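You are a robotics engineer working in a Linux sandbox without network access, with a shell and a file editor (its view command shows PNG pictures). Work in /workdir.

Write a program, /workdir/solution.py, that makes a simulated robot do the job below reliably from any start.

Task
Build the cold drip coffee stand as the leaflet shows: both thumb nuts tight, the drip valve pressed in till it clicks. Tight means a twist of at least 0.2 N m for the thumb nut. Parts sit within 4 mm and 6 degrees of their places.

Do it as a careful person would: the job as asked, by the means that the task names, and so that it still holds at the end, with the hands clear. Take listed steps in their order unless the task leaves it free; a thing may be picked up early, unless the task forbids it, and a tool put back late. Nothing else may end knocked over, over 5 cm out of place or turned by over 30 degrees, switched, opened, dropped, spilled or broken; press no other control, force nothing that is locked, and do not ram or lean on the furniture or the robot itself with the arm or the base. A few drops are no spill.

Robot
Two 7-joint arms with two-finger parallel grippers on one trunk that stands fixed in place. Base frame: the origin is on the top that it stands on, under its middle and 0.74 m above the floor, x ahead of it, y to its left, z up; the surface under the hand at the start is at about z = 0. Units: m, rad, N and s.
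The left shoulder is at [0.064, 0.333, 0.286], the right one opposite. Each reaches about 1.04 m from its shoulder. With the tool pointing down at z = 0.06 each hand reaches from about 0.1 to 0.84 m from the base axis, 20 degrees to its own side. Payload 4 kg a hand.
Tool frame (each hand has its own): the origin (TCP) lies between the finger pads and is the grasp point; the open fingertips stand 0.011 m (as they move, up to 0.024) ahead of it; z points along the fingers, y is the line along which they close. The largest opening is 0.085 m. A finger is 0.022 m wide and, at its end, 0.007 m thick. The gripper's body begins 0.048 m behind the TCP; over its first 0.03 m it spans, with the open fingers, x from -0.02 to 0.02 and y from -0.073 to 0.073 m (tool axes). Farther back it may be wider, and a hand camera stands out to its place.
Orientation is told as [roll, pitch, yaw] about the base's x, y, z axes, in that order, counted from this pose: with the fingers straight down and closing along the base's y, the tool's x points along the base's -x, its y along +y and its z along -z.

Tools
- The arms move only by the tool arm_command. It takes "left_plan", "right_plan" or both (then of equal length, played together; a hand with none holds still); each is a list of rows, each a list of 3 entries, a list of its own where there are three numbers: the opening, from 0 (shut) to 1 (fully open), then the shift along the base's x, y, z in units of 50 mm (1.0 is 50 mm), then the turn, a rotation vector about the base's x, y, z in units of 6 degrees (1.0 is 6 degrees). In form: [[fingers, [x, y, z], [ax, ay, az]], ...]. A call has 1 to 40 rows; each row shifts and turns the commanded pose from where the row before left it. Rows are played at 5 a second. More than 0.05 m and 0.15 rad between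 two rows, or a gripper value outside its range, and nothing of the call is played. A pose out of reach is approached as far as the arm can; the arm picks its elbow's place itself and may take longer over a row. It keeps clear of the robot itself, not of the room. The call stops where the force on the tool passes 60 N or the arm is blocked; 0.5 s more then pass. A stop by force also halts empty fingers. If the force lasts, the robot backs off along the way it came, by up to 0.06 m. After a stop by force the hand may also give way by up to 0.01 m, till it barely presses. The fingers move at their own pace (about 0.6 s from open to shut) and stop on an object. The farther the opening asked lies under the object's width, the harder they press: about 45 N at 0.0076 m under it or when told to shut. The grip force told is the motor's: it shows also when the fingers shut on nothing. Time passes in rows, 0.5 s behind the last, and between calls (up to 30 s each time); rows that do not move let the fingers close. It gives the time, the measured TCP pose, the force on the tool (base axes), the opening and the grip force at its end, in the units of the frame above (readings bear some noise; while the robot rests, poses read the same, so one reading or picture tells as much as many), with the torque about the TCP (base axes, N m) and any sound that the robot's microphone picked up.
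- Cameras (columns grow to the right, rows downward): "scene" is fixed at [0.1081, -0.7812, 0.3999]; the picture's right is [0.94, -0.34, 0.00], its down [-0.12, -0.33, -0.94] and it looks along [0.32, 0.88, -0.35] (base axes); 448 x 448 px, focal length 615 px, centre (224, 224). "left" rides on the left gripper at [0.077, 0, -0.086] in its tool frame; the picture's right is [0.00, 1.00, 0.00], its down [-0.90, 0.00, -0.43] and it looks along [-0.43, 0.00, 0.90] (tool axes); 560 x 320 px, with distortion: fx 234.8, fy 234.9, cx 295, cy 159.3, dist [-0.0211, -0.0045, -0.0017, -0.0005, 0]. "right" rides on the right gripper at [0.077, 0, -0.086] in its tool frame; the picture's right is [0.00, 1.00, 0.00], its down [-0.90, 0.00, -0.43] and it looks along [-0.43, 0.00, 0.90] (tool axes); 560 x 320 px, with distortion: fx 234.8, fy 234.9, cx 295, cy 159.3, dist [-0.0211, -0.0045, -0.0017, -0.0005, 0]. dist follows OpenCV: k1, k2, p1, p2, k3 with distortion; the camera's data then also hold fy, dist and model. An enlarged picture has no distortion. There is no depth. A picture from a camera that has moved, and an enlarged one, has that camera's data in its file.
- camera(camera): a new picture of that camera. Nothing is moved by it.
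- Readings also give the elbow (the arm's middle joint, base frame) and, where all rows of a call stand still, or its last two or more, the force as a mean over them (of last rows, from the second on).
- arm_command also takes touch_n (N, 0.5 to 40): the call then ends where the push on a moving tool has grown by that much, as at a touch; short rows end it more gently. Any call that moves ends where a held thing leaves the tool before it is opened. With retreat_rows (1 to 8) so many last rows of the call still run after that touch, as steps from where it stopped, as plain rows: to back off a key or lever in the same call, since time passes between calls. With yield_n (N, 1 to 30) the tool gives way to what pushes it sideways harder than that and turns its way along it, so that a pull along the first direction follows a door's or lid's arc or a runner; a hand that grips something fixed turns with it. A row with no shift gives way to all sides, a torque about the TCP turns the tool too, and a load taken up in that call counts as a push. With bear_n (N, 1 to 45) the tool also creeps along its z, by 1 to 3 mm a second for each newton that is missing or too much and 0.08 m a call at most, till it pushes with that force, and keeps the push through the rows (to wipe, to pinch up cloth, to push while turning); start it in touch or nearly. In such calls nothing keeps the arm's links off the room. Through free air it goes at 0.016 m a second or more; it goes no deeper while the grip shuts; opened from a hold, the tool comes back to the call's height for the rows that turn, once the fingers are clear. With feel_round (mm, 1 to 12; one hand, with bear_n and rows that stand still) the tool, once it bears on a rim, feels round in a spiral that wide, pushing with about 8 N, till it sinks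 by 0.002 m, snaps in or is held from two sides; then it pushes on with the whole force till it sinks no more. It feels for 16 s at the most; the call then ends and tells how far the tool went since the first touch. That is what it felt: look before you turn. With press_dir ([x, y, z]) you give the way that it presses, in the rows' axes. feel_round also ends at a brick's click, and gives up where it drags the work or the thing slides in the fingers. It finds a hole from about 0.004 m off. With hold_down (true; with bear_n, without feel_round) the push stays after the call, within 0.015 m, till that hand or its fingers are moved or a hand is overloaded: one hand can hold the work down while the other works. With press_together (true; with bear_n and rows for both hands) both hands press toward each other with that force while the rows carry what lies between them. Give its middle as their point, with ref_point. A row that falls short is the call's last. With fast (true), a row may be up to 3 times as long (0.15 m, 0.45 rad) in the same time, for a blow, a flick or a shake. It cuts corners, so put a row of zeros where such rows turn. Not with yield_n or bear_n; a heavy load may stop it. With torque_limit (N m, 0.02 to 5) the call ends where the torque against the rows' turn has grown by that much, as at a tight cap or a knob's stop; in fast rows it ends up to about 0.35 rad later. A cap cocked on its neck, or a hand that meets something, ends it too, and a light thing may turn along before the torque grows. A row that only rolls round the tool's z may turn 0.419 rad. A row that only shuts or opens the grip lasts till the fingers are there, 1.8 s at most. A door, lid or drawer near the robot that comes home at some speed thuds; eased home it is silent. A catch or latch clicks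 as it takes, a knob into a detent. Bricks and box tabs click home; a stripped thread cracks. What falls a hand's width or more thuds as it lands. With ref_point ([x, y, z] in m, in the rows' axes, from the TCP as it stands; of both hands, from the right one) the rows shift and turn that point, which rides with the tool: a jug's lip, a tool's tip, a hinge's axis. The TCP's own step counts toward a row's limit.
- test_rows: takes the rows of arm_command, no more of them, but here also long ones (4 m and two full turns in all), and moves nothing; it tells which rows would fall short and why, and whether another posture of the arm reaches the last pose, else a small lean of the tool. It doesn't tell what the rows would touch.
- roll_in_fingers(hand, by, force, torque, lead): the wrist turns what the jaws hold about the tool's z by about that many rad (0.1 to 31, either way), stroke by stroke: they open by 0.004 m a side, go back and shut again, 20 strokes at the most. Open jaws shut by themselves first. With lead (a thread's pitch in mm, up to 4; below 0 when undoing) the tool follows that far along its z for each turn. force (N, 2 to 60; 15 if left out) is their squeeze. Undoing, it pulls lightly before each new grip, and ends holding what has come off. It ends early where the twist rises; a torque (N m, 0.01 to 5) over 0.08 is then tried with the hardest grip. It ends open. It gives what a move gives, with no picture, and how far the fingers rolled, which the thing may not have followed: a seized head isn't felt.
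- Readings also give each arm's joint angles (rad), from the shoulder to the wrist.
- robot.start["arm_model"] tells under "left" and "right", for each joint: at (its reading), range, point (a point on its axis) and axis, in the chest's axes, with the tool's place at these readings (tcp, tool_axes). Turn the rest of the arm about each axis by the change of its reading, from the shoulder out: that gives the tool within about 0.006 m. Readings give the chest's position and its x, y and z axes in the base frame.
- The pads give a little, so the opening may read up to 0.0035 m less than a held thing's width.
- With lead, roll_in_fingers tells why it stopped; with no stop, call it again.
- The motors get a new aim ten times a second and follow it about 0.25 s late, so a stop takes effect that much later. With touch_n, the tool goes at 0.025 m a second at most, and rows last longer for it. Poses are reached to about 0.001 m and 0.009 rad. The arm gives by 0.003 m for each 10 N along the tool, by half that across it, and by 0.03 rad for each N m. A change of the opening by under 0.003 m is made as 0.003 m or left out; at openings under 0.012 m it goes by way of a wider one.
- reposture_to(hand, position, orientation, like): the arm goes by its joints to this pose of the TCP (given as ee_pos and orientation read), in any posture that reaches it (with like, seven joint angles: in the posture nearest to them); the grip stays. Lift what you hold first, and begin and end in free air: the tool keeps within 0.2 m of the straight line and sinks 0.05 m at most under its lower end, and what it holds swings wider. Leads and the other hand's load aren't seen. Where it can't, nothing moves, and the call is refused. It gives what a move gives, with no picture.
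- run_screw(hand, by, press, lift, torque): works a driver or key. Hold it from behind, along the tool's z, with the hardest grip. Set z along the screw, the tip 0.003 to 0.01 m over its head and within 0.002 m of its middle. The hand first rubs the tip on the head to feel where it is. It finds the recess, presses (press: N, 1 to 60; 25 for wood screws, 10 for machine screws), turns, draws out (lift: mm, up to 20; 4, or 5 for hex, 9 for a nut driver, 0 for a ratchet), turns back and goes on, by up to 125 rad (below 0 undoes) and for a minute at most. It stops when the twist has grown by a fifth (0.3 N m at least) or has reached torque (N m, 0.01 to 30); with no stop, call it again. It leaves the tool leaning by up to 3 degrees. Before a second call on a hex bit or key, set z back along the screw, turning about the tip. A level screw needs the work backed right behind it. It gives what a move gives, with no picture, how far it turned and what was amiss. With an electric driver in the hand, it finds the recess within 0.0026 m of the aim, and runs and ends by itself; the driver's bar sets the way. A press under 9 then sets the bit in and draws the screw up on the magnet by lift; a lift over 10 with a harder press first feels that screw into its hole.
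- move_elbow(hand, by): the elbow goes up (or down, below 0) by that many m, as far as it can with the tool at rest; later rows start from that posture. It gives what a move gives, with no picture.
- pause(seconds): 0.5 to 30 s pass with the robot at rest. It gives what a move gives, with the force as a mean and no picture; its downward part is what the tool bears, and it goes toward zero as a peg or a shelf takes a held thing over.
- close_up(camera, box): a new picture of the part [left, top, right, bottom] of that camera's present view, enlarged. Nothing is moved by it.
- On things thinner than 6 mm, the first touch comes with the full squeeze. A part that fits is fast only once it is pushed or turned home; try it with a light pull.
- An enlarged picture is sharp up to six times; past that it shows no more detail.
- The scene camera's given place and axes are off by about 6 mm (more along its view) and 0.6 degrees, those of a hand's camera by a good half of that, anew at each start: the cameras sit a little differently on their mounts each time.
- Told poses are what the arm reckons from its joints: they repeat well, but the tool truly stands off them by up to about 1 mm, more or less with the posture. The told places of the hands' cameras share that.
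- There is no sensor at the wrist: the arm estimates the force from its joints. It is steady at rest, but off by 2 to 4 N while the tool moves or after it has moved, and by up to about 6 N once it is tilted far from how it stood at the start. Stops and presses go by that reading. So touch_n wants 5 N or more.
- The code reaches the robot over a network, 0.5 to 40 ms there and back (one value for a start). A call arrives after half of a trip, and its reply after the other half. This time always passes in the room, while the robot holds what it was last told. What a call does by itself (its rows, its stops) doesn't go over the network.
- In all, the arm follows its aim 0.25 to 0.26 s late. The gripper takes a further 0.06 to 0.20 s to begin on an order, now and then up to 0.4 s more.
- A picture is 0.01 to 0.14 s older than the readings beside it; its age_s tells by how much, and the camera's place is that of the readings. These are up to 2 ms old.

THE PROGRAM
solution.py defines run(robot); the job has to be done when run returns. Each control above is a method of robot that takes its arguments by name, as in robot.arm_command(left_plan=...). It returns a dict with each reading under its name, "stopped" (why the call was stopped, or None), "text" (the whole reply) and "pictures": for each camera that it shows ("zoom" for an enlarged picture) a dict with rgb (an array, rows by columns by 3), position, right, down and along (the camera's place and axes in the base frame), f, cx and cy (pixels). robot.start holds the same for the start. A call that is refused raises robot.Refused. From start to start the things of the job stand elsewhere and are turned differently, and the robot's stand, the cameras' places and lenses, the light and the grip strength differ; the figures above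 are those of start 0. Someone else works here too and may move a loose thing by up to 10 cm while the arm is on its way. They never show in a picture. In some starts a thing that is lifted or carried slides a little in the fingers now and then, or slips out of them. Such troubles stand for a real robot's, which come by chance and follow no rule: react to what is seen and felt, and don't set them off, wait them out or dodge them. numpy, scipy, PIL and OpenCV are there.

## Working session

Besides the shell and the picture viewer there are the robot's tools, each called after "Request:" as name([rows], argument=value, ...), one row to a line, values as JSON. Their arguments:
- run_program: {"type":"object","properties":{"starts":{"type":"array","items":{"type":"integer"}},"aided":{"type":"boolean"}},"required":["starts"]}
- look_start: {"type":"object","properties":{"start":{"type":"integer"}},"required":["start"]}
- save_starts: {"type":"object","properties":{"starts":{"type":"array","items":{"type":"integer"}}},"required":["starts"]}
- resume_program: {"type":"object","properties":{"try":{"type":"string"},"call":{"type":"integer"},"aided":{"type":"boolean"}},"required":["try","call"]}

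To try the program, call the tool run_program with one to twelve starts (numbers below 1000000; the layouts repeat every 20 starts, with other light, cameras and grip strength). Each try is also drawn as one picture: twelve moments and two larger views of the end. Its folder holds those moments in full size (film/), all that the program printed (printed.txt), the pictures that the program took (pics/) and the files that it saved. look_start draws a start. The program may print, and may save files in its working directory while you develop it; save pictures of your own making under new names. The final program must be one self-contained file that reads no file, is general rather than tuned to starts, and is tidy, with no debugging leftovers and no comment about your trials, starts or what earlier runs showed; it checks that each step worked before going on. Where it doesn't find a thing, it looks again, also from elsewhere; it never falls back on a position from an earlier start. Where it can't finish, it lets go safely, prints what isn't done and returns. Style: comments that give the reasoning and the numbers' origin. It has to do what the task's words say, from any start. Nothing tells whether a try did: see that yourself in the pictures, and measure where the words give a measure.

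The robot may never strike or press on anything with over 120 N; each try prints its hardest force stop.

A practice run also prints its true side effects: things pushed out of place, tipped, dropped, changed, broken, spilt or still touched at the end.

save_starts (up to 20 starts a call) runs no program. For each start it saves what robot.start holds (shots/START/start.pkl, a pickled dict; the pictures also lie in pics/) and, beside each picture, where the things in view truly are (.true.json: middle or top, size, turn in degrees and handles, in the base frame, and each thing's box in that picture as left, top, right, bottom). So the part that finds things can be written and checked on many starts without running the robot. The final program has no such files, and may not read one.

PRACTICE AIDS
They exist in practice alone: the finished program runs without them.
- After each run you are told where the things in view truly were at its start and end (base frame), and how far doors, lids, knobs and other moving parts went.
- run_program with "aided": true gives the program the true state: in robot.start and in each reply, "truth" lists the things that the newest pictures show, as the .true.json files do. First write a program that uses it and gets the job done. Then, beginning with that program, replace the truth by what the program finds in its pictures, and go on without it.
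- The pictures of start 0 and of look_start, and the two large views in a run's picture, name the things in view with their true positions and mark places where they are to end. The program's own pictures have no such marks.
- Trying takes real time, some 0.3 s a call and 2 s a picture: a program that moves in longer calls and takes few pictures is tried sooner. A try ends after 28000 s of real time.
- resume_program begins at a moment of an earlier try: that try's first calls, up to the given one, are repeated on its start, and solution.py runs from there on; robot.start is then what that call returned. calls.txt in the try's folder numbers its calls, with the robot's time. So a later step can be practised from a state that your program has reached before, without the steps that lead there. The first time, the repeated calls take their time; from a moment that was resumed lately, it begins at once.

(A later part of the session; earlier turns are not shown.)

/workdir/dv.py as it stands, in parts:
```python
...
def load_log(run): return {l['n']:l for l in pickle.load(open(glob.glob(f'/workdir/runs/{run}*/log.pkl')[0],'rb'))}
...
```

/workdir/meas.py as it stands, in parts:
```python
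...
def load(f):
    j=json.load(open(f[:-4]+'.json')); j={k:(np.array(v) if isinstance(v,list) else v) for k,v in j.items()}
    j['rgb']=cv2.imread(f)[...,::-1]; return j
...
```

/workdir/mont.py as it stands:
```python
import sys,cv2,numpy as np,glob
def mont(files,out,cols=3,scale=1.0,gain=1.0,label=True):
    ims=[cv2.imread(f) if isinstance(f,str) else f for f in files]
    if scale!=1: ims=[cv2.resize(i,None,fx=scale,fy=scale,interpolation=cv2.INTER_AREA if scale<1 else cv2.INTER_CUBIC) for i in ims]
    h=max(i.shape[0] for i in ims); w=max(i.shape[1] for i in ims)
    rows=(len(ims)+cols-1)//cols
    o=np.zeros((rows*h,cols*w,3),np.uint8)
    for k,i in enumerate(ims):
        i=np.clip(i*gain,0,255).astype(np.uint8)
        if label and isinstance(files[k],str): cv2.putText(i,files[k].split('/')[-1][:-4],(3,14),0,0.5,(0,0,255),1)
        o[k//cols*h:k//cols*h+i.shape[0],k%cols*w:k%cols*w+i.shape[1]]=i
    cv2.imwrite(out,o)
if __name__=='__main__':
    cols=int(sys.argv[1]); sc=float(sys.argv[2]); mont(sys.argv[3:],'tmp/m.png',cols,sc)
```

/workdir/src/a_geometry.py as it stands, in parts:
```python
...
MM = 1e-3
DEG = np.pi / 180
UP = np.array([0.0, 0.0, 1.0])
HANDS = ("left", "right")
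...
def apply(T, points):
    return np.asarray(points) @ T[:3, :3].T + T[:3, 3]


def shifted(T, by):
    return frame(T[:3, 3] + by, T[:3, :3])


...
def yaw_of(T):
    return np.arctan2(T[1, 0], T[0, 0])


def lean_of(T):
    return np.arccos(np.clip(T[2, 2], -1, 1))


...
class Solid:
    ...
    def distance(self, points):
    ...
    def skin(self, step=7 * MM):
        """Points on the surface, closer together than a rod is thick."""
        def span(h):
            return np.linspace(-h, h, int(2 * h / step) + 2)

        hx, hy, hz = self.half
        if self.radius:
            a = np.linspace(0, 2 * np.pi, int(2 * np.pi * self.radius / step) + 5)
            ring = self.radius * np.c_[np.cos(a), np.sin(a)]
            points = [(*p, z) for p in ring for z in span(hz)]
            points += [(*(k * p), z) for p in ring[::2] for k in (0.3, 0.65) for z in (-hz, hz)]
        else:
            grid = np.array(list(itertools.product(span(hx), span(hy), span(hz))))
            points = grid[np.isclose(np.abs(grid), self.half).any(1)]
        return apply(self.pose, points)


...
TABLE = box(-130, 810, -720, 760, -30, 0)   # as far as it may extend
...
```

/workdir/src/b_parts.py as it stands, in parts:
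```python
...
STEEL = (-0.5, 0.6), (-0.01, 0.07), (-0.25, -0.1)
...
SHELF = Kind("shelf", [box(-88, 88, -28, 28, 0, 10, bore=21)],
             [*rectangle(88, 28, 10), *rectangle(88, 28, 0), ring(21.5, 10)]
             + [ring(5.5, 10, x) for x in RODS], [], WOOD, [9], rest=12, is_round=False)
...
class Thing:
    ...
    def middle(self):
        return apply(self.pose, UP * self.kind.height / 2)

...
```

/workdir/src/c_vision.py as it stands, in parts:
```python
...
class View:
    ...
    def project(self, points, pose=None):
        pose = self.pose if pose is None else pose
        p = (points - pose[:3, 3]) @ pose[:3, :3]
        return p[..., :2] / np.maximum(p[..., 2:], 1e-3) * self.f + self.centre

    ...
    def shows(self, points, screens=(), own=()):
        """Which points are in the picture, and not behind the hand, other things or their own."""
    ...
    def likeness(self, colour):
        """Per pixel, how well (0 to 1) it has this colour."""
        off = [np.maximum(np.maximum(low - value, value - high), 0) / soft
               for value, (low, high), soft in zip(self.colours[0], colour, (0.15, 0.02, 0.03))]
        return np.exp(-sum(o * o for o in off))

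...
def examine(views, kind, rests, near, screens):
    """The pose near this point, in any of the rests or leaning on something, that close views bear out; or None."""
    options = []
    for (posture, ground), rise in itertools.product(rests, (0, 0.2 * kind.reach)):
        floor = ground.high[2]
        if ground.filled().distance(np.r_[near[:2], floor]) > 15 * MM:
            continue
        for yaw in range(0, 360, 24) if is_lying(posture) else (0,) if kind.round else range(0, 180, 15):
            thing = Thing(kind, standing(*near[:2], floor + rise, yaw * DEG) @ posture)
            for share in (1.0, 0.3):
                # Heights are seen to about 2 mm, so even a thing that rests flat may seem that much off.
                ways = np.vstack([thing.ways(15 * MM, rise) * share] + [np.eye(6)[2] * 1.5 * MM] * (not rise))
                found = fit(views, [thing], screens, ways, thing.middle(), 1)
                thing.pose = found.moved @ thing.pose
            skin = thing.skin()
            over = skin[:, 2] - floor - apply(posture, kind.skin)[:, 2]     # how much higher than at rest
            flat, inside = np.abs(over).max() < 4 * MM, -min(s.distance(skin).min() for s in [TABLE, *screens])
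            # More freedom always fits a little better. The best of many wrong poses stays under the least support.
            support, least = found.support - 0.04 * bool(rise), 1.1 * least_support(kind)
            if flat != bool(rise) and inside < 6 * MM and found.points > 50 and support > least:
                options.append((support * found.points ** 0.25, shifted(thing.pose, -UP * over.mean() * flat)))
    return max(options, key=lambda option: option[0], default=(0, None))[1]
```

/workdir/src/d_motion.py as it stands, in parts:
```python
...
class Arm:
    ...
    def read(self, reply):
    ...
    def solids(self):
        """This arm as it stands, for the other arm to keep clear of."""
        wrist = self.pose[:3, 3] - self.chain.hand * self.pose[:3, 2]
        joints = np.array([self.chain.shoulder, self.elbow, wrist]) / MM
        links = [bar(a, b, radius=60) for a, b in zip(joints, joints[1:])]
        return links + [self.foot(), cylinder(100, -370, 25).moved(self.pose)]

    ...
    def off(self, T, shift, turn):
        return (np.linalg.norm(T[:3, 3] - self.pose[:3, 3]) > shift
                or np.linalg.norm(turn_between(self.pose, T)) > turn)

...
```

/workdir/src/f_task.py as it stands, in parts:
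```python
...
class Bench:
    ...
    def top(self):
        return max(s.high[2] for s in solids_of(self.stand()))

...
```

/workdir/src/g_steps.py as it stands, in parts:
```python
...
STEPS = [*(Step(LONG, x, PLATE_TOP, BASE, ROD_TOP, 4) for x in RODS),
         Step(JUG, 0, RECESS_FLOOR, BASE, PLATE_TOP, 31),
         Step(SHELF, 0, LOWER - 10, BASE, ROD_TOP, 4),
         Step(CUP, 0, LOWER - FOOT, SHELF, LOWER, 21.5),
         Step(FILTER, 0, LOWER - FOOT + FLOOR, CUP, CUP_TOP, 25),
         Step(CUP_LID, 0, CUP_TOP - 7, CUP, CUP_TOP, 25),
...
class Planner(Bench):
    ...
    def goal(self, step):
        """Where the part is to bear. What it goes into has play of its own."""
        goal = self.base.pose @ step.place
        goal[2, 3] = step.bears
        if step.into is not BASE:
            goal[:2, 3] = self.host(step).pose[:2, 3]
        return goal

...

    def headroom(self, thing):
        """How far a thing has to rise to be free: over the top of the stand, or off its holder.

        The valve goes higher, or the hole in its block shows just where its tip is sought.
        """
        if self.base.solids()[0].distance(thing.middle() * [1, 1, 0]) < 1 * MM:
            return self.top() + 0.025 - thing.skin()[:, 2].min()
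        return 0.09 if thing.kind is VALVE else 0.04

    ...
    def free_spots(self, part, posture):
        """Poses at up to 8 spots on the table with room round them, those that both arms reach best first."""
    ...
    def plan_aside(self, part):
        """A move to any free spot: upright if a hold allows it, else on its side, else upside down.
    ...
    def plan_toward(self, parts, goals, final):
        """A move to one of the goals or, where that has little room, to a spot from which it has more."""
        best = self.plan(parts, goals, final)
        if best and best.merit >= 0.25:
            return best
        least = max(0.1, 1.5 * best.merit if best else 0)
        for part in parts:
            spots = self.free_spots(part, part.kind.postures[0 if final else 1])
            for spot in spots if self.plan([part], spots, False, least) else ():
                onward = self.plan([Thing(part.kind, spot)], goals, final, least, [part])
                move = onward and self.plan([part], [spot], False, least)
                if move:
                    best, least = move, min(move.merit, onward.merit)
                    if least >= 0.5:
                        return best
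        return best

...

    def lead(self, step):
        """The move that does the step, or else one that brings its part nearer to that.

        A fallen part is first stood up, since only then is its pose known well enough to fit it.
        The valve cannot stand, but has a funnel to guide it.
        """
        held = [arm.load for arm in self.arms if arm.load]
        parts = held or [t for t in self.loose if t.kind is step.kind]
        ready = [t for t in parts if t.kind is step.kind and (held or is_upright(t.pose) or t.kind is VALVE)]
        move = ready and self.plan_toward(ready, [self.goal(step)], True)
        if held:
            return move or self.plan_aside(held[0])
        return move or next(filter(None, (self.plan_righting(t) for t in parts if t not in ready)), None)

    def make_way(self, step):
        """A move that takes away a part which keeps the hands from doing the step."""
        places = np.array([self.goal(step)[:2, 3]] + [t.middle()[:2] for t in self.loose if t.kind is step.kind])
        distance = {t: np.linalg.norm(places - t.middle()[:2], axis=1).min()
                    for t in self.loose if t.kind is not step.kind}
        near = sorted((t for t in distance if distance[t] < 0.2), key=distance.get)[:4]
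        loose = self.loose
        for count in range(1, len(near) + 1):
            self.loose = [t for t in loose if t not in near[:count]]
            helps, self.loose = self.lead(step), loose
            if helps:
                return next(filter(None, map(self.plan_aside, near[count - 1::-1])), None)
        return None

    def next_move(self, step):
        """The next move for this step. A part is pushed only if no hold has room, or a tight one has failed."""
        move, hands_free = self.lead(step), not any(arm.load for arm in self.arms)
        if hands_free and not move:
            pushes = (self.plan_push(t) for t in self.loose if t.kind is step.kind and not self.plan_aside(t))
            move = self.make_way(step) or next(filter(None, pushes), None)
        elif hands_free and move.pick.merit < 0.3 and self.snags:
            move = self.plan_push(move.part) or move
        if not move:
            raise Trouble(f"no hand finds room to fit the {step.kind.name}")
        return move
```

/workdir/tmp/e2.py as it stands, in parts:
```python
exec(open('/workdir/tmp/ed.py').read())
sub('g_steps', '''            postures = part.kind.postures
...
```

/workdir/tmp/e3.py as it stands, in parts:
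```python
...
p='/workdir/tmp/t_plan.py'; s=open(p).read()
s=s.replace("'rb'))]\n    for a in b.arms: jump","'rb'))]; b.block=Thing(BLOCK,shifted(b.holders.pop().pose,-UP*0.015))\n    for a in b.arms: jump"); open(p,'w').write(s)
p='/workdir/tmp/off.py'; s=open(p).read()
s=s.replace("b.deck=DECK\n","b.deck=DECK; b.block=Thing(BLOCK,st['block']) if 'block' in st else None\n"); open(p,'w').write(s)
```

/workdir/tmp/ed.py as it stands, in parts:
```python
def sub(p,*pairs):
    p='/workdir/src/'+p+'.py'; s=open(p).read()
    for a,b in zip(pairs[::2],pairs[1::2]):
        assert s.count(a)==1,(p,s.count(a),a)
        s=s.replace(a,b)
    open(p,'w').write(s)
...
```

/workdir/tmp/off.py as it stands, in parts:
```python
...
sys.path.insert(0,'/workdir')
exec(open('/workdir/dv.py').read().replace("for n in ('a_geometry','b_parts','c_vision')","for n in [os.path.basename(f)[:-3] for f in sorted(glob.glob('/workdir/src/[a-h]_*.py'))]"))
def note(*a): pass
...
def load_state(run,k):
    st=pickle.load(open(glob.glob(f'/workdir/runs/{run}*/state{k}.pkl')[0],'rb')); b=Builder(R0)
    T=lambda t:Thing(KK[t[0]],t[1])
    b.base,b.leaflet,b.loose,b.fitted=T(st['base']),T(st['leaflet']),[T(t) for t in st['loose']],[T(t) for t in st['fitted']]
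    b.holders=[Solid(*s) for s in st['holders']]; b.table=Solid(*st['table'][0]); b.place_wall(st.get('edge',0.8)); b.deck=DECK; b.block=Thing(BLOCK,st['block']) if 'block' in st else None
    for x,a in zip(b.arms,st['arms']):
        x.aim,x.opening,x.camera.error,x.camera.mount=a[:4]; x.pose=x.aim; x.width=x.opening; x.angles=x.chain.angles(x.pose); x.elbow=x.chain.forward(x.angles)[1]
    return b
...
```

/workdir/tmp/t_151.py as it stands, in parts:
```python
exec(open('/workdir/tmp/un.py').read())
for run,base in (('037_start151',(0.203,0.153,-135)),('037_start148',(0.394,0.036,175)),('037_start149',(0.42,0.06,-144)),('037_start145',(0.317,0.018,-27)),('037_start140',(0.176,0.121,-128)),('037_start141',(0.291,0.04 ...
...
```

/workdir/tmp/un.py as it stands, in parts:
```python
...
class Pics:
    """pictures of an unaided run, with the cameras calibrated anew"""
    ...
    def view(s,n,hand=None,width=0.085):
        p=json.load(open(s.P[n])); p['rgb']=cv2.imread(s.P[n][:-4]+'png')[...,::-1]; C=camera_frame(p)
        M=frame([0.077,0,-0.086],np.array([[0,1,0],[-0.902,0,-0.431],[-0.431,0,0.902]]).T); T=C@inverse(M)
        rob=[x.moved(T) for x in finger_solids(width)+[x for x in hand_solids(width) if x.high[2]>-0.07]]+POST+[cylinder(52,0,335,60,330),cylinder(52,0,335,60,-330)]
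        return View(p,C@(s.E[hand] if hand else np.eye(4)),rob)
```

View /workdir/runs/038_start4/film.png

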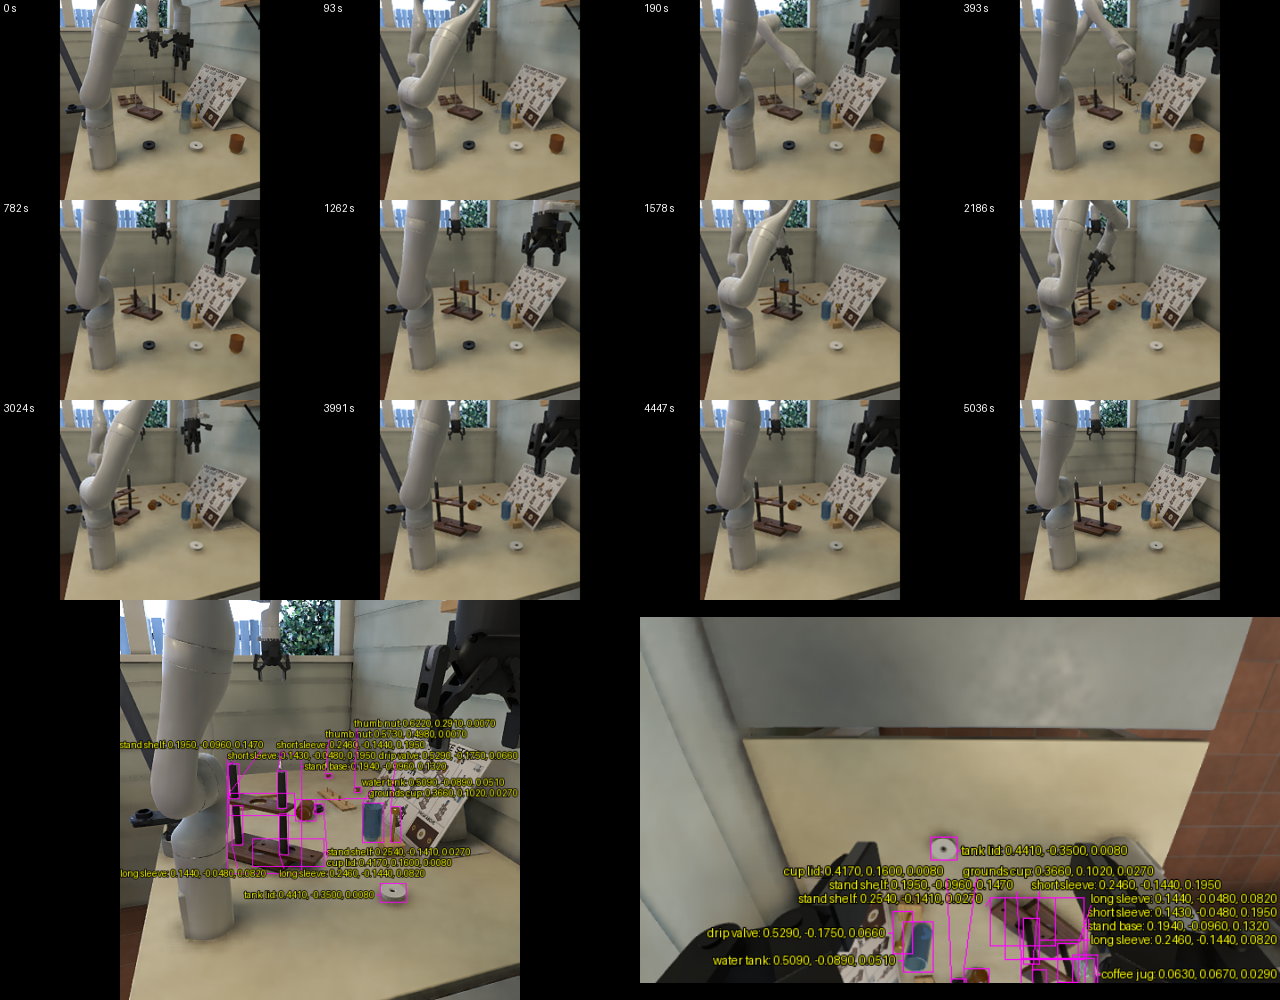

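```bash
cd /workdir && cp -r src bak/src_2100 && cat tmp/ed.py && cat > tmp/e1.py <<'EOF'
exec(open('/workdir/tmp/ed.py').read())
sub('g_steps', "spots = self.free_spots(part, part.kind.postures[0 if final else 1])",
    "spots = self.free_spots(part, part.kind.postures[:2][0 if final else -1])       # upright, or on its side")
sub('g_steps', '''    def headroom(self, thing):''', '''    def over_base(self, thing):
        return self.base.solids()[0].distance(thing.middle() * [1, 1, 0]) < 1 * MM

    def headroom(self, thing):''')
sub('g_steps', '''        if self.base.solids()[0].distance(thing.middle() * [1, 1, 0]) < 1 * MM:
            return self.top() + 0.025''', '''        if self.over_base(thing):
            return self.top() + 0.025''')
sub('g_steps', '''        The valve cannot stand, but has a funnel to guide it.
        """
        held = [arm.load for arm in self.arms if arm.load]
        parts = held or [t for t in self.loose if t.kind is step.kind]
''', '''        The valve cannot stand, but has a funnel to guide it.
        """
        held = [arm.load for arm in self.arms if arm.load]
        parts = held or self.parts_for(step)
''')
sub('g_steps', '''    def lead(self, step):''', '''    def parts_for(self, step):
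        """The loose parts to choose from. One that has fallen on the base goes first, or it would be built in."""
        parts = [t for t in self.loose if t.kind is step.kind]
        return [t for t in parts if self.over_base(t)] or parts

    def lead(self, step):''')
sub('g_steps', "[t.middle()[:2] for t in self.loose if t.kind is step.kind])", "[t.middle()[:2] for t in self.parts_for(step)])")
sub('g_steps', "for t in self.loose if t.kind is step.kind and not self.plan_aside(t))", "for t in self.parts_for(step) if not self.plan_aside(t))")
sub('a_geometry', '''            points = grid[np.isclose(np.abs(grid), self.half).any(1)]
        return apply(self.pose, points)''', '''            points = grid[np.isclose(np.abs(grid), self.half).any(1)]
        return apply(self.pose, [p for p in points if np.hypot(*p[:2]) >= self.bore])''')
sub('c_vision', '''            skin = thing.skin()
            over = skin[:, 2] - floor - apply(posture, kind.skin)[:, 2]     # how much higher than at rest
            flat, inside = np.abs(over).max() < 4 * MM, -min(s.distance(skin).min() for s in [TABLE, *screens])
''', '''            over = thing.skin()[:, 2] - floor - apply(posture, kind.skin)[:, 2]     # how much higher than at rest
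            flat = np.abs(over).max() < 4 * MM
            thing.pose = shifted(thing.pose, -UP * over.mean() * flat)
            inside = -min(s.distance(thing.skin()).min() for s in [TABLE, *screens])
''')
sub('c_vision', "options.append((support * found.points ** 0.25, shifted(thing.pose, -UP * over.mean() * flat)))", "options.append((support * found.points ** 0.25, thing.pose))")
EOF
python3 tmp/e1.py && cat tmp/t_exam.py && cat > tmp/t_lsh.py <<'EOF'
exec(open('/workdir/tmp/off.py').read())
import time
def show(m): print(m and (m.part.kind.name,m.final,m.arm.name,'width',m.hold.width,'merit %.2f'%m.merit,'to',(m.goal[:3,3]/MM).round()))
for run,k in (('038_start6',9),('038_start13',9)):
    b=load_state(run,k); sh=[t for t in b.loose if t.kind is SHELF][0]
    if run.endswith('t6'):
        L=[e for e in load_log(run) if e['tag']=='recover'][-1]; sh.pose=L['moved']@L['things'][0][1]
    print(run,sh.middle()/MM,lean_of(sh.pose)/DEG,sh.pose[2,:3],'base',b.base.pose[:2,3]/MM,yaw_of(b.base.pose)/DEG,'shelf yaw',yaw_of(sh.pose)/DEG)
    t=time.time()
    try: show(b.next_move(STEPS[k]))
    except Trouble as e: print(e)
    print(time.time()-t)
EOF
python3 tmp/t_lsh.py
```

```text
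def sub(p,*pairs):
    p='/workdir/src/'+p+'.py'; s=open(p).read()
    for a,b in zip(pairs[::2],pairs[1::2]):
        assert s.count(a)==1,(p,s.count(a),a)
        s=s.replace(a,b)
    open(p,'w').write(s)
def between(p,a,b,new):
    p='/workdir/src/'+p+'.py'; s=open(p).read(); i=s.index(a); j=s.index(b,i) if b else len(s)
    open(p,'w').write(s[:i]+new+s[j:])
exec(open('/workdir/tmp/off.py').read())
names={'shelf':'stand shelf','jug':'coffee jug','filter':'steel filter'}
for run in sorted(sum((glob.glob(f'/workdir/runs/{r}*') for r in sys.argv[1:]),[])):
    if not os.path.exists(run+'/log.pkl'): continue
    L=[l for l in pickle.load(open(run+'/log.pkl','rb')) if l['tag']=='recover']; seen=set()
    for a,b in zip(L,L[1:]):
        if b['n']!=a['n']+1 or not np.allclose(a['things'][0][1],b['things'][0][1]): continue
        th=logthings(a)[0]; kind=th.kind; key=(kind.name,tuple((th.middle()/0.01).round()))
        if key in seen: continue
        seen.add(key); sc=[Solid(*s) for s in a['screens']]
        grounds=[TABLE]+[s for s in sc if s.half[:2].min()>0.02 and abs(s.pose[2,2])>0.99 and s.half[2]>0.002]
        rests=[(frame(UP*kind.rest),TABLE)]*bool(kind.rest)+list(itertools.product(kind.postures,grounds))
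        P=examine([logview(a),logview(b)],kind,rests,th.middle(),sc)
        ts=[x for x in a['truth'].get('last') or [] if x['name']==names.get(kind.name,kind.name)]
        t=min(ts,key=lambda x:np.linalg.norm(x['centre']-th.middle())) if ts else None
        print(os.path.basename(run),a['n'],kind.name,'was',((th.middle()-t['centre'])/MM).round(0) if t else '?','now',None if P is None else (((Thing(kind,P).middle()-t['centre'])/MM).round(1) if t else '?',round(lean_of(P)/DEG)),t and t['tilt'],flush=True)Traceback (most recent call last):
  File "/workdir/tmp/t_lsh.py", line 7, in <module>
    L=[e for e in load_log(run) if e['tag']=='recover'][-1]; sh.pose=L['moved']@L['things'][0][1]
                                   ~^^^^^^^
TypeError: 'int' object is not subscriptable
```

```bash
cd /workdir && cat dv.py | head -40; sed -i "s/for e in load_log(run) if/for e in load_log(run).values() if/" tmp/t_lsh.py; python3 tmp/t_lsh.py
```

```text
import glob,pickle,sys,time
exec(''.join(open(f'/workdir/src/{n}.py').read() for n in ('a_geometry','b_parts','c_vision')))
from mont import mont
np.set_printoptions(precision=3,suppress=True,linewidth=160)
KN={'stand base':BASE,'long sleeve':LONG,'short sleeve':SHORT,'stand shelf':SHELF,'coffee jug':JUG,'grounds cup':CUP,'water tank':TANK,'steel filter':FILTER,'cup lid':CUP_LID,'tank lid':TANK_LID,'thumb nut':NUT,'drip valve':VALVE}
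def truth_things(tr):
    return [Thing(KN[t['name']],standing(*t['centre'][:2],t['foot_top_z'][0],t['yaw']*DEG)) for t in tr if t['name'] in KN]
def load_run(s): return pickle.load(open(sorted(glob.glob(f'/workdir/runs/01?_start{s}/data.pkl')+glob.glob(f'/workdir/runs/009_start{s}/data.pkl'))[-1],'rb'))
def draw(view,things,screens=(),k=2,crop=True,within=1.0,gain=1.0):
    im=cv2.resize(np.clip(view.rgb[...,::-1]*gain,0,255).astype(np.uint8),None,fx=k,fy=k,interpolation=cv2.INTER_CUBIC)
    m=Match(view,things,screens,within*MM)
    uv=view.project(m.points)
    for p,q,c in zip(uv,m.found,m.clear):
        cv2.circle(im,tuple(np.round(((p+0.5)*k-0.5)*16).astype(int)),12,(0,int(255*min(1,c*1.5)),int(255*(1-c))),-1,cv2.LINE_AA,4)
    if crop and len(uv):
        a=np.maximum(((uv.min(0)-12)*k).astype(int),0); b=((uv.max(0)+12)*k).astype(int)
        im=im[a[1]:b[1],a[0]:b[0]]
    return np.ascontiguousarray(im)
def views_of(d,hand,tags):
    xs=[x for x in d['data'] if x['hand']==hand]
    mounts=[inverse(x['pose'])@camera_frame(x['pic']) for x in xs]
    M=frame([0.077,0,-0.086],Rotation.from_matrix([m[:3,:3] for m in mounts]).mean().as_matrix())
    out=[]
    for x in xs:
        if x['tag'] in tags:
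            pic=dict(x['pic'])
            if 'dist' in pic:
                K=np.array([[pic['f'],0,pic['cx']],[0,pic['f'],pic['cy']],[0,0,1]])
                pic['rgb']=cv2.undistort(pic['rgb'],K,np.array(pic['dist']))
            tool=frame(x['pose'][:3,3],camera_frame(pic)[:3,:3]@M[:3,:3].T)
            out.append(View(pic,tool@M,robot_solids(hand,tool,x['angles']))); out[-1].tag=x['tag']; out[-1].name=hand
    return out,M
def plot(sets,lims,size=700,labels=None):
    im=np.full((size,size,3),255,np.uint8)
    def px(p): return ((p[:,0]-lims[0])/(lims[1]-lims[0])*size).astype(int),(size-(p[:,1]-lims[2])/(lims[3]-lims[2])*size).astype(int)
    for t in np.arange(-4,4,0.5):
        x,y=px(np.array([[t,t]])); cv2.line(im,(x[0],0),(x[0],size),(220,220,220)); cv2.line(im,(0,y[0]),(size,y[0]),(220,220,220))
        cv2.putText(im,str(t),(x[0],size-3),0,0.4,(0,0,0)); cv2.putText(im,str(t),(2,y[0]),0,0.4,(0,0,0))
    for p,c in sets:
        for x,y in zip(*px(p)): cv2.circle(im,(int(x),int(y)),2,c,-1)
038_start6 [261.413 159.748  16.64 ] 26.579483657014144 [0.008 0.447 0.894] base [189.218  82.878] 106.9721451526732 shelf yaw 125.94565269221502
('shelf', False, 'right', 'width', 0, 'merit 1.00', 'to', array([356.,  44.,  12.]))
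4.368116617202759
038_start13 [194.106 222.652  11.173] 14.285154727957522 [-0.004 -0.247  0.969] base [328.933  79.074] 82.03709958971196 shelf yaw 104.16545415914662
('shelf', False, 'right', 'width', 0, 'merit 1.00', 'to', array([212., 176.,   6.]))
4.1962571144104
```

```bash
cd /workdir && (timeout 560 python3 tmp/t_exam.py 038_start4 038_start6 038_start13 > tmp/o1.txt 2>&1 & timeout 560 python3 tmp/t_exam.py 038_start1/ 038_start9 038_start16 > tmp/o2.txt 2>&1; wait); cat tmp/o1.txt tmp/o2.txt
```

```text
038_start13 6 thumb nut was [0. 1. 0.] now (array([0.5, 1.1, 0. ]), 0) 0
038_start13 15 long sleeve was [-0.  0.  1.] now (array([-0. ,  0. ,  0.5]), 90) 90
038_start13 67 shelf was [ -36. -117.   -6.] now (array([ -35.9, -117.4,   -5.8]), 14) 0
038_start4 6 short sleeve was [1. 1. 1.] now (array([0.8, 0.6, 0.5]), 90) 90
038_start4 53 shelf was [ 0.  1. -1.] now (array([-0.2, -0.2, -0.6]), 0) 0
038_start4 55 shelf was [-238.  388.  -12.] now None 0
038_start4 57 shelf was [-190.  388.  -12.] now None 0
038_start4 61 shelf was [ 15. -48.  -1.] now None 0
038_start4 63 shelf was [-238.  388.  -12.] now None 0
038_start4 95 filter was [ 0.  0. -1.] now (array([ 0. ,  0.2, -0.5]), 0) 0
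038_start4 130 short sleeve was [0. 1. 1.] now (array([0.3, 0.6, 0.5]), 90) 90
038_start4 172 shelf was [-0.  0. -1.] now (array([-0.1,  0.6, -0.6]), 0) 0
038_start4 174 shelf was [-143.  623. -130.] now None 0
038_start4 178 shelf was [  2.   3. -10.] now (array([-0. ,  0.7, -0.6]), 0) 0
038_start4 184 shelf was [-114.  626. -142.] now None 0
038_start4 186 shelf was [  32.  625. -142.] now None 0
038_start4 190 shelf was [51. 17. -1.] now None 0
038_start4 204 shelf was [-144.  625. -142.] now None 0
038_start4 214 shelf was [-147.  624. -130.] now None 0
038_start4 224 shelf was [ 0.  0. -1.] now None 0
038_start4 226 shelf was [-172.  761. -142.] now None 0
038_start4 228 shelf was [   8.  759. -130.] now None 0
038_start4 232 shelf was [-138.  761. -142.] now None 0
038_start4 240 shelf was [-284.  -76. -142.] now None 0
038_start4 246 shelf was [ -95.  759. -130.] now None 0
038_start4 252 shelf was [ -96.  761. -142.] now None 0
038_start6 6 filter was [-0. -0. -1.] now (array([-0.2, -0.4, -0.5]), 0) 0
038_start6 79 filter was [ 0.  0. -1.] now (array([ 0.1,  0.3, -0.5]), 0) 0
038_start6 114 short sleeve was [-0.  1. -0.] now (array([-0.2,  0.5, -0.5]), 0) 0
038_start6 149 shelf was [-0. -0. -1.] now (array([-0.5, -0.2,  0. ]), 26) 153
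038_start16 6 short sleeve was [-249.   19.  -43.] now None 0
038_start16 8 short sleeve was [  13. -862.  -43.] now None 0
038_start16 10 short sleeve was [-589. -200.  -43.] now None 0
038_start16 52 shelf was [-0.  0.  0.] now (array([-0. ,  0.5,  0. ]), 0) 0
038_start16 69 grounds cup was [0. 0. 0.] now (array([0.2, 0.1, 0. ]), 0) 0
038_start16 86 filter was [ 1.  0. -1.] now (array([ 0.7,  0.2, -0.5]), 0) 0
038_start16 113 cup lid was [-0. -0. -1.] now (array([-0.2, -0.4, -0.5]), 0) 0
038_start9 27 long sleeve was [1. 1. 1.] now (array([0.5, 0.5, 0.5]), 90) 90
038_start9 30 long sleeve was [-1.  0.  1.] now (array([-0.9,  0.4,  0.5]), 90) 90
038_start9 33 shelf was [1. 1. 0.] now (array([0.6, 0.6, 0. ]), 0) 0
```

```bash
cd /workdir && grep -nE "DROP|RIM|found|trouble|hint|STEP|SLID|== state|recover" runs/038_start1/notes.txt | tail -60 | cut -c1-170 | head -48
```

```text
325:[317] STEP filter True left 0.00 1.00
341:DROP filter from [131.0, -120.0, 237.0]
348:[342] trouble the filter does not show in its place
383:  hint filter 0.31 [268.32  60.64 165.46] 111.80 False
384:  #79 recover filter: sup 0.00 n 0 shift [0. 0. 0.] turn [0. 0. 0.] views 2
390:  hint filter 0.25 [-63.23 549.55  13.46] 111.80 False
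391:  #81 recover filter: sup 0.00 n 0 shift [0. 0. 0.] turn [0. 0. 0.] views 2
397:  hint filter 0.20 [251.83  61.04  34.86] 111.80 False
398:  #83 recover filter: sup 0.00 n 0 shift [0. 0. 0.] turn [0. 0. 0.] views 2
399:  not found filter true [([8.0, -211.0, 14.0], 112)]
432:  hint filter 0.24 [618.94 597.31  13.46] 111.80 False
433:  #85 recover filter: sup 0.00 n 0 shift [0. 0. 0.] turn [0. 0. 0.] views 2
436:  hint filter 0.19 [277.76  60.1  165.46] 111.80 False
437:  #87 recover filter: sup 0.00 n 0 shift [0. 0. 0.] turn [0. 0. 0.] views 2
442:  hint filter 0.18 [-63.47 299.16  13.46] 111.80 False
443:  #89 recover filter: sup 0.00 n 0 shift [0. 0. 0.] turn [0. 0. 0.] views 2
444:  not found filter true [([8.0, -211.0, 14.0], 112)]
480:  hint filter 0.22 [624.09 146.94  22.5 ] 0.00 False
481:  #91 recover filter: sup 0.00 n 0 shift [0. 0. 0.] turn [0. 0. 0.] views 2
487:  hint filter 0.21 [ -42.45 -636.48   13.46] 111.80 False
488:  #93 recover filter: sup 0.00 n 0 shift [0. 0. 0.] turn [0. 0. 0.] views 2
495:  hint filter 0.20 [272.44  71.44  34.86] 111.80 False
496:  #95 recover filter: sup 0.00 n 0 shift [0. 0. 0.] turn [0. 0. 0.] views 2
497:  not found filter true [([8.0, -211.0, 14.0], 112)]
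498:[469] trouble the filter is nowhere to be seen
533:  hint filter 0.30 [273.56  60.12 165.46] 111.80 False
534:  #97 recover filter: sup 0.00 n 0 shift [0. 0. 0.] turn [0. 0. 0.] views 2
542:  hint filter 0.26 [-62.8  534.24  13.46] 111.80 False
543:  #99 recover filter: sup 0.00 n 0 shift [0. 0. 0.] turn [0. 0. 0.] views 2
550:  hint filter 0.22 [250.57  55.52  34.86] 111.80 False
551:  #101 recover filter: sup 0.00 n 0 shift [0. 0. 0.] turn [0. 0. 0.] views 2
552:  not found filter true [([8.0, -211.0, 14.0], 112)]
589:  hint filter 0.20 [287.19  59.33 165.46] 111.80 False
590:  #103 recover filter: sup 0.00 n 0 shift [0. 0. 0.] turn [0. 0. 0.] views 2
595:  hint filter 0.19 [624.4  147.65  22.5 ] 0.00 109.74
596:  #105 recover filter: sup 0.64 n 51 shift [0.01 0.   0.  ] turn [0. 0. 0.] views 2
597:  found filter [622.0, 152.0, 18.0] 110 true [([8.0, -211.0, 14.0], 112)]
598:[550] trouble no hand finds room to fit the filter
636:  hint filter 0.31 [268.67  60.92 165.46] 111.80 False
637:  #107 recover filter: sup 0.00 n 0 shift [0. 0. 0.] turn [0. 0. 0.] views 2
644:  hint filter 0.26 [-62.73 535.93  13.46] 111.80 False
645:  #109 recover filter: sup 0.00 n 0 shift [0. 0. 0.] turn [0. 0. 0.] views 2
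652:  hint filter 0.20 [250.01  55.81  34.86] 111.80 False
653:  #111 recover filter: sup 0.00 n 0 shift [0. 0. 0.] turn [0. 0. 0.] views 2
654:  not found filter true [([8.0, -211.0, 14.0], 112)]
690:  hint filter 0.27 [614.79 597.62  13.46] 111.80 False
691:  #113 recover filter: sup 0.00 n 0 shift [0. 0. 0.] turn [0. 0. 0.] views 2
699:  hint filter 0.21 [ -39.13 -639.48   13.46] 111.80 False
```

```bash
cd /workdir && cat tmp/un.py && grep -n "^cal" runs/038_start1/notes.txt | cut -c1-300; ls runs/038_start1/pics | awk -F_ '$1>=342 && $1<=470' | grep png | tr '\n' ' '; sed -n 1,3p runs/038_start1/calls.txt; cat mont.py
```

```text
exec(open('/workdir/tmp/off.py').read())
import json
class Pics:
    """pictures of an unaided run, with the cameras calibrated anew"""
    def __init__(s,run,base):
        s.d=glob.glob(f'/workdir/runs/{run}*')[0]; s.P={}
        for fn in sorted(glob.glob(s.d+'/pics/*_zoom.json')):
            n=int(os.path.basename(fn).split('_')[0]); s.P[n]=fn
        s.ns=sorted(s.P); s.base=Thing(BASE,standing(base[0],base[1],0,base[2]*DEG)); s.E={}
        fn=s.d+'/cal.pkl'
        if os.path.exists(fn): s.E,s.base.pose=pickle.load(open(fn,'rb')); return
        for hand,ns in (('right',s.ns[10:16]),('left',s.ns[16:22])):
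            c=Camera.__new__(Camera); c.error=np.eye(4)
            print(hand,c.calibrate([s.view(n) for n in ns],s.base,[]),c.error[:3,3]/MM); s.E[hand]=c.error
        pickle.dump((s.E,s.base.pose),open(fn,'wb'))
    def view(s,n,hand=None,width=0.085):
        p=json.load(open(s.P[n])); p['rgb']=cv2.imread(s.P[n][:-4]+'png')[...,::-1]; C=camera_frame(p)
        M=frame([0.077,0,-0.086],np.array([[0,1,0],[-0.902,0,-0.431],[-0.431,0,0.902]]).T); T=C@inverse(M)
        rob=[x.moved(T) for x in finger_solids(width)+[x for x in hand_solids(width) if x.high[2]>-0.07]]+POST+[cylinder(52,0,335,60,330),cylinder(52,0,335,60,-330)]
        return View(p,C@(s.E[hand] if hand else np.eye(4)),rob)
76:cal [(array([1.74, 2.43, 1.27]), array([-0.99,  1.54, -3.7 ])), (array([ 0.07,  1.31, -1.61]), array([ 0.06, -0.48, -1.21]))] [290.85  39.73] -1.6731244490932888
343_zoom.png 347_zoom.png 355_zoom.png 358_zoom.png 367_zoom.png 372_zoom.png 375_zoom.png 382_zoom.png 384_zoom.png 388_zoom.png 390_zoom.png 393_zoom.png 396_zoom.png 401_zoom.png 403_zoom.png 407_zoom.png 409_zoom.png 413_zoom.png 415_zoom.png 419_zoom.png 421_zoom.png 425_zoom.png 428_zoom.png 431_zoom.png 433_zoom.png 435_zoom.png 437_zoom.png 443_zoom.png 445_zoom.png 448_zoom.png 450_zoom.png 456_zoom.png 458_zoom.png 460_zoom.png 463_zoom.png 466_zoom.png 470_zoom.png 1 2.6 s reposture_to
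2 11.2 s arm_command
3 13.7 s arm_command
import sys,cv2,numpy as np,glob
def mont(files,out,cols=3,scale=1.0,gain=1.0,label=True):
    ims=[cv2.imread(f) if isinstance(f,str) else f for f in files]
    if scale!=1: ims=[cv2.resize(i,None,fx=scale,fy=scale,interpolation=cv2.INTER_AREA if scale<1 else cv2.INTER_CUBIC) for i in ims]
    h=max(i.shape[0] for i in ims); w=max(i.shape[1] for i in ims)
    rows=(len(ims)+cols-1)//cols
    o=np.zeros((rows*h,cols*w,3),np.uint8)
    for k,i in enumerate(ims):
        i=np.clip(i*gain,0,255).astype(np.uint8)
        if label and isinstance(files[k],str): cv2.putText(i,files[k].split('/')[-1][:-4],(3,14),0,0.5,(0,0,255),1)
        o[k//cols*h:k//cols*h+i.shape[0],k%cols*w:k%cols*w+i.shape[1]]=i
    cv2.imwrite(out,o)
if __name__=='__main__':
    cols=int(sys.argv[1]); sc=float(sys.argv[2]); mont(sys.argv[3:],'tmp/m.png',cols,sc)
```

```bash
cd /workdir && cat > tmp/t_f.py <<'EOF'
exec(open('/workdir/tmp/un.py').read())
p=Pics('038_start1/',(0.29085,0.03973,-1.67))
tgt=np.array([[0.008,-0.211,0.014]]); ims=[]
for n in p.ns:
    if 300<n<470:
        v=p.view(n)
        uv=v.project(tgt)[0]
        if (uv>0).all() and (uv<v.size).all():
            print(n,(v.pose[:3,3]/MM).round(),uv.round(),v.shows(tgt),v.size,round(v.f))
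            im=np.ascontiguousarray(v.rgb[...,::-1].astype(np.uint8)); cv2.circle(im,tuple(uv.astype(int).tolist()),30,(0,0,255),1); cv2.putText(im,str(n),(3,14),0,0.5,(0,0,255),1); ims.append(im)
print(len(ims)); mont(ims[:8],'tmp/m.png',2)
EOF
python3 tmp/t_f.py
```

```text
right False [0. 0. 0.]
left False [0. 0. 0.]Traceback (most recent call last):
  File "/workdir/tmp/t_f.py", line 2, in <module>
    p=Pics('038_start1/',(0.29085,0.03973,-1.67))
  File "<string>", line 15, in __init__
NotADirectoryError: [Errno 20] Not a directory: '/workdir/runs/038_start1/v019.jpg/cal.pkl'
```

```bash
cd /workdir && sed -i "s|s.d=glob.glob(f'/workdir/runs/{run}\*')\[0\]|s.d=(glob.glob(f'/workdir/runs/{run}')+glob.glob(f'/workdir/runs/{run}*'))[0]|" tmp/un.py && sed -i "s|038_start1/|038_start1|" tmp/t_f.py && python3 tmp/t_f.py
```

```text
right True [-0.261  1.577 -1.302]
left True [1.219 1.554 0.834]
316 [473. 144. 401.] [307. 256.] [ True] [560 318] 359
372 [-100. -164.  148.] [111. 267.] [ True] [560 318] 634
375 [-100. -164.  257.] [175. 100.] [ True] [560 318] 640
403 [ 460. -504.  475.] [553. 310.] [ True] [560 318] 318
409 [ 241. -165.  475.] [454.  88.] [ True] [560 318] 318
448 [ 560. -149.  476.] [556. 316.] [False] [560 318] 318
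450 [352. -90. 475.] [507. 214.] [ True] [560 318] 318
7
```

View /workdir/tmp/m.png

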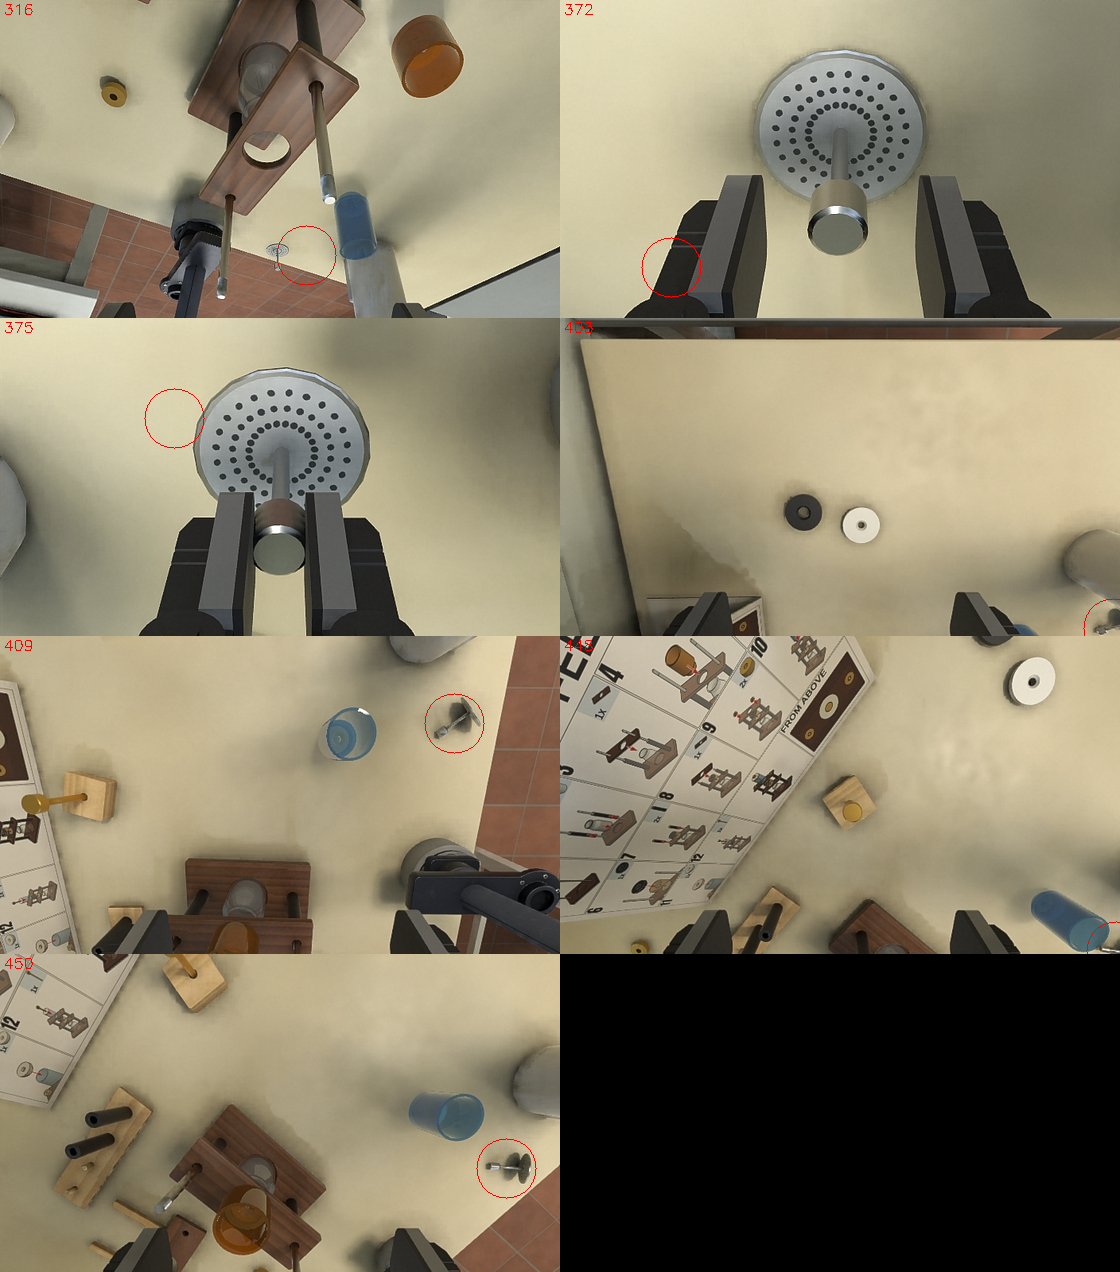

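```bash
cd /workdir && cat > tmp/t_ly.py <<'EOF'
import pickle,glob,os,numpy as np
for fn in sorted(glob.glob('/workdir/runs/0[23]*/truths.pkl')):
    try: TL=pickle.load(open(fn,'rb'))
    except Exception as e: continue
    seen={}
    for n,clock,tr in TL:
        for t in tr:
            if t['name'] in('steel filter','cup lid','tank lid','thumb nut','coffee jug','grounds cup','water tank','drip valve') and 30<t['tilt']<150 and t['centre'][2]<0.06:
                k=(t['name'],tuple((np.array(t['centre'])/0.02).round()))
                seen.setdefault(k,[]).append((n,t))
    for k,v in seen.items():
        if len(v)>=3: print(os.path.basename(os.path.dirname(fn)),k[0],(np.array(v[0][1]['centre'])*1000).round(),v[0][1]['tilt'],'calls',v[0][0],v[-1][0],len(v))
EOF
python3 tmp/t_ly.py; grep -hE "found filter|hint filter" runs/03[0-8]*/notes.txt | grep -E " (111.80|11[0-9])" | grep -v False | head -20
```

```text
030_start47 drip valve [336. -36.   9.] 86 calls 483 486 4
032_start58 grounds cup [186. -25.  28.] 90 calls 131 178 48
032_start58 grounds cup [ 261. -261.   27.] 90 calls 187 250 64
032_start58 grounds cup [ 321. -301.   27.] 90 calls 260 288 29
032_start59 coffee jug [ 327. -158.   29.] 90 calls 252 289 38
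032_start60 grounds cup [360.  39.  28.] 90 calls 142 163 22
032_start61 grounds cup [348. -57.  28.] 90 calls 172 254 83
032_start63 cup lid [460. 127.  29.] 96 calls 141 144 4
032_start63 steel filter [211. -93.  14.] 112 calls 279 425 147
032_start64 coffee jug [561. 416.  29.] 90 calls 125 309 185
032_start64 drip valve [394. -28.  22.] 101 calls 276 309 34
032_start65 coffee jug [597. 244.  29.] 90 calls 159 290 132
032_start66 drip valve [249. -17.   8.] 86 calls 84 124 41
032_start66 drip valve [320. -60.   8.] 86 calls 138 298 161
032_start68 drip valve [431. -40.  20.] 74 calls 136 179 44
032_start68 drip valve [ 581. -359.    9.] 88 calls 192 255 64
032_start77 coffee jug [322. 142.  29.] 90 calls 72 148 77
033_start71 coffee jug [373. 182.  29.] 90 calls 159 202 44
033_start79 thumb nut [383. 462.  14.] 90 calls 604 777 33
033_start79 thumb nut [241.  20.  17.] 90 calls 666 684 19
033_start79 water tank [ 234. -381.   28.] 90 calls 879 922 44
033_start85 drip valve [ 361. -278.   12.] 91 calls 600 602 3
036_start0 drip valve [282. 106.  25.] 104 calls 84 86 3
036_start0 drip valve [338. 332.   8.] 86 calls 91 443 353
036_start0 thumb nut [274.  91.  16.] 90 calls 239 253 15
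036_start0 thumb nut [252. 109.  13.] 90 calls 254 296 43
036_start0 thumb nut [225.  80.  13.] 90 calls 297 339 43
036_start0 thumb nut [289. 163.  13.] 90 calls 340 384 45
036_start0 thumb nut [341. -81.  19.] 90 calls 394 419 26
036_start2 drip valve [401. 252.   8.] 86 calls 89 105 17
036_start2 drip valve [427. 252.   8.] 86 calls 106 409 304
036_start2 drip valve [301. 400.   8.] 86 calls 424 753 330
036_start2 grounds cup [288.  48.  27.] 90 calls 452 468 17
036_start2 grounds cup [292.  22.  27.] 90 calls 469 515 47
036_start2 grounds cup [306.  43.  27.] 90 calls 516 560 45
036_start3 water tank [ 165. -129.   28.] 90 calls 91 104 14
036_start3 water tank [ 162. -100.   27.] 90 calls 105 149 45
036_start3 water tank [ 275. -109.   27.] 90 calls 150 191 42
036_start3 water tank [347. 189.  28.] 90 calls 195 275 81
036_start4 water tank [192.  15.  27.] 90 calls 89 101 13
036_start4 water tank [213.  32.  27.] 90 calls 102 141 40
036_start4 water tank [220. -20.  27.] 90 calls 142 185 44
036_start4 grounds cup [190.  17.  27.] 90 calls 330 386 57
036_start6 water tank [489. -11.  27.] 90 calls 242 258 17
036_start6 water tank [514. -11.  27.] 90 calls 259 437 135
036_start6 water tank [520.  42.  27.] 90 calls 301 344 44
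036_start7 steel filter [317.  89.  16.] 112 calls 86 226 141
036_start8 drip valve [438. 293.   9.] 88 calls 88 102 15
036_start8 drip valve [461. 287.   8.] 86 calls 103 403 301
036_start8 drip valve [504. 484.   8.] 86 calls 405 781 377
038_start1 steel filter [   4. -213.   17.] 119 calls 335 778 444
038_start15 coffee jug [353. 388.  28.] 91 calls 222 277 56
038_start2 drip valve [ 351. -211.   25.] 69 calls 905 955 51
038_start3 thumb nut [460. 120.  17.] 88 calls 687 702 16
038_start4 steel filter [385. 114.  19.] 109 calls 796 1595 799
038_start4 grounds cup [365. 103.  27.] 90 calls 799 1595 797
038_start4 coffee jug [104.  85.  42.] 117 calls 802 1204 403
038_start4 coffee jug [63. 67. 29.] 90 calls 1205 1595 391
038_start7 thumb nut [218. 618.  14.] 90 calls 855 894 40
  hint filter 0.19 [314.47  79.78  13.46] 111.80 111.80
  not found filter true [([8.0, -211.0, 14.0], 112)]
  not found filter true [([8.0, -211.0, 14.0], 112)]
  not found filter true [([8.0, -211.0, 14.0], 112)]
  not found filter true [([8.0, -211.0, 14.0], 112)]
  found filter [622.0, 152.0, 18.0] 110 true [([8.0, -211.0, 14.0], 112)]
  not found filter true [([8.0, -211.0, 14.0], 112)]
  not found filter true [([8.0, -211.0, 14.0], 112)]
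  found filter [610.0, 133.0, 18.0] 91 true [([8.0, -211.0, 14.0], 112)]
```

```bash
cd /workdir && cat > tmp/sw.py <<'EOF'
exec(open('/workdir/tmp/un.py').read())
NAMES={'shelf':'stand shelf','jug':'coffee jug','filter':'steel filter'}
def sweep_views(run,first,last):
    """wide views between two picture numbers, with the run's own calibration"""
    d=f'/workdir/runs/{run}'; sts=sorted(glob.glob(d+'/state*.pkl')); st=pickle.load(open(sts[0],'rb'))
    p=Pics.__new__(Pics); p.P={int(os.path.basename(f).split('_')[0]):f for f in glob.glob(d+'/pics/*_zoom.json')}
    p.E={h:a[2] for h,a in zip(HANDS,st['arms'])}; out=[]
    for n in sorted(p.P):
        if first<=n<=last:
            j=json.load(open(p.P[n]))
            if j['f']<340 and j['position'][2]>0.44 and j['along'][2]<-0.9:
                hand='left' if j['down'][1]<0 else 'right'
                v=p.view(n,hand); v.n=n; v.hand=hand; out.append(v)
    return out
EOF
cat > tmp/t_f.py <<'EOF'
exec(open('/workdir/tmp/sw.py').read())
ims=[]
for run,a,b,tgt in (('032_start63',300,460,(211,-93,14)),('036_start7',90,200,(317,89,16)),('038_start1',385,560,(8,-211,14)),('038_start4',860,1000,(385,114,19))):
    tgt=np.array([tgt])*MM; k=0
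    for v in sweep_views(run,a,b):
        uv=v.project(tgt)[0]
        if v.shows(tgt)[0] and k<8:
            k+=1; c=cv2.getRectSubPix(v.rgb[...,::-1].astype(np.uint8).copy(),(56,56),tuple(uv.tolist())); c=cv2.resize(c,None,fx=3,fy=3,interpolation=cv2.INTER_CUBIC)
            l=cv2.getRectSubPix(v.likeness(STEEL).astype(np.float32),(56,56),tuple(uv.tolist())); l=cv2.resize((l*255).astype(np.uint8),None,fx=3,fy=3)
            cv2.putText(c,f'{v.n} {v.hand[0]}',(3,14),0,0.5,(0,0,255),1); ims.append(np.vstack([c,np.dstack([l]*3)]))
    ims+=[np.zeros((336,168,3),np.uint8)]*(8-k)
mont(ims,'tmp/m.png',8)
EOF
python3 tmp/t_f.py
```

```text
(no output)
```

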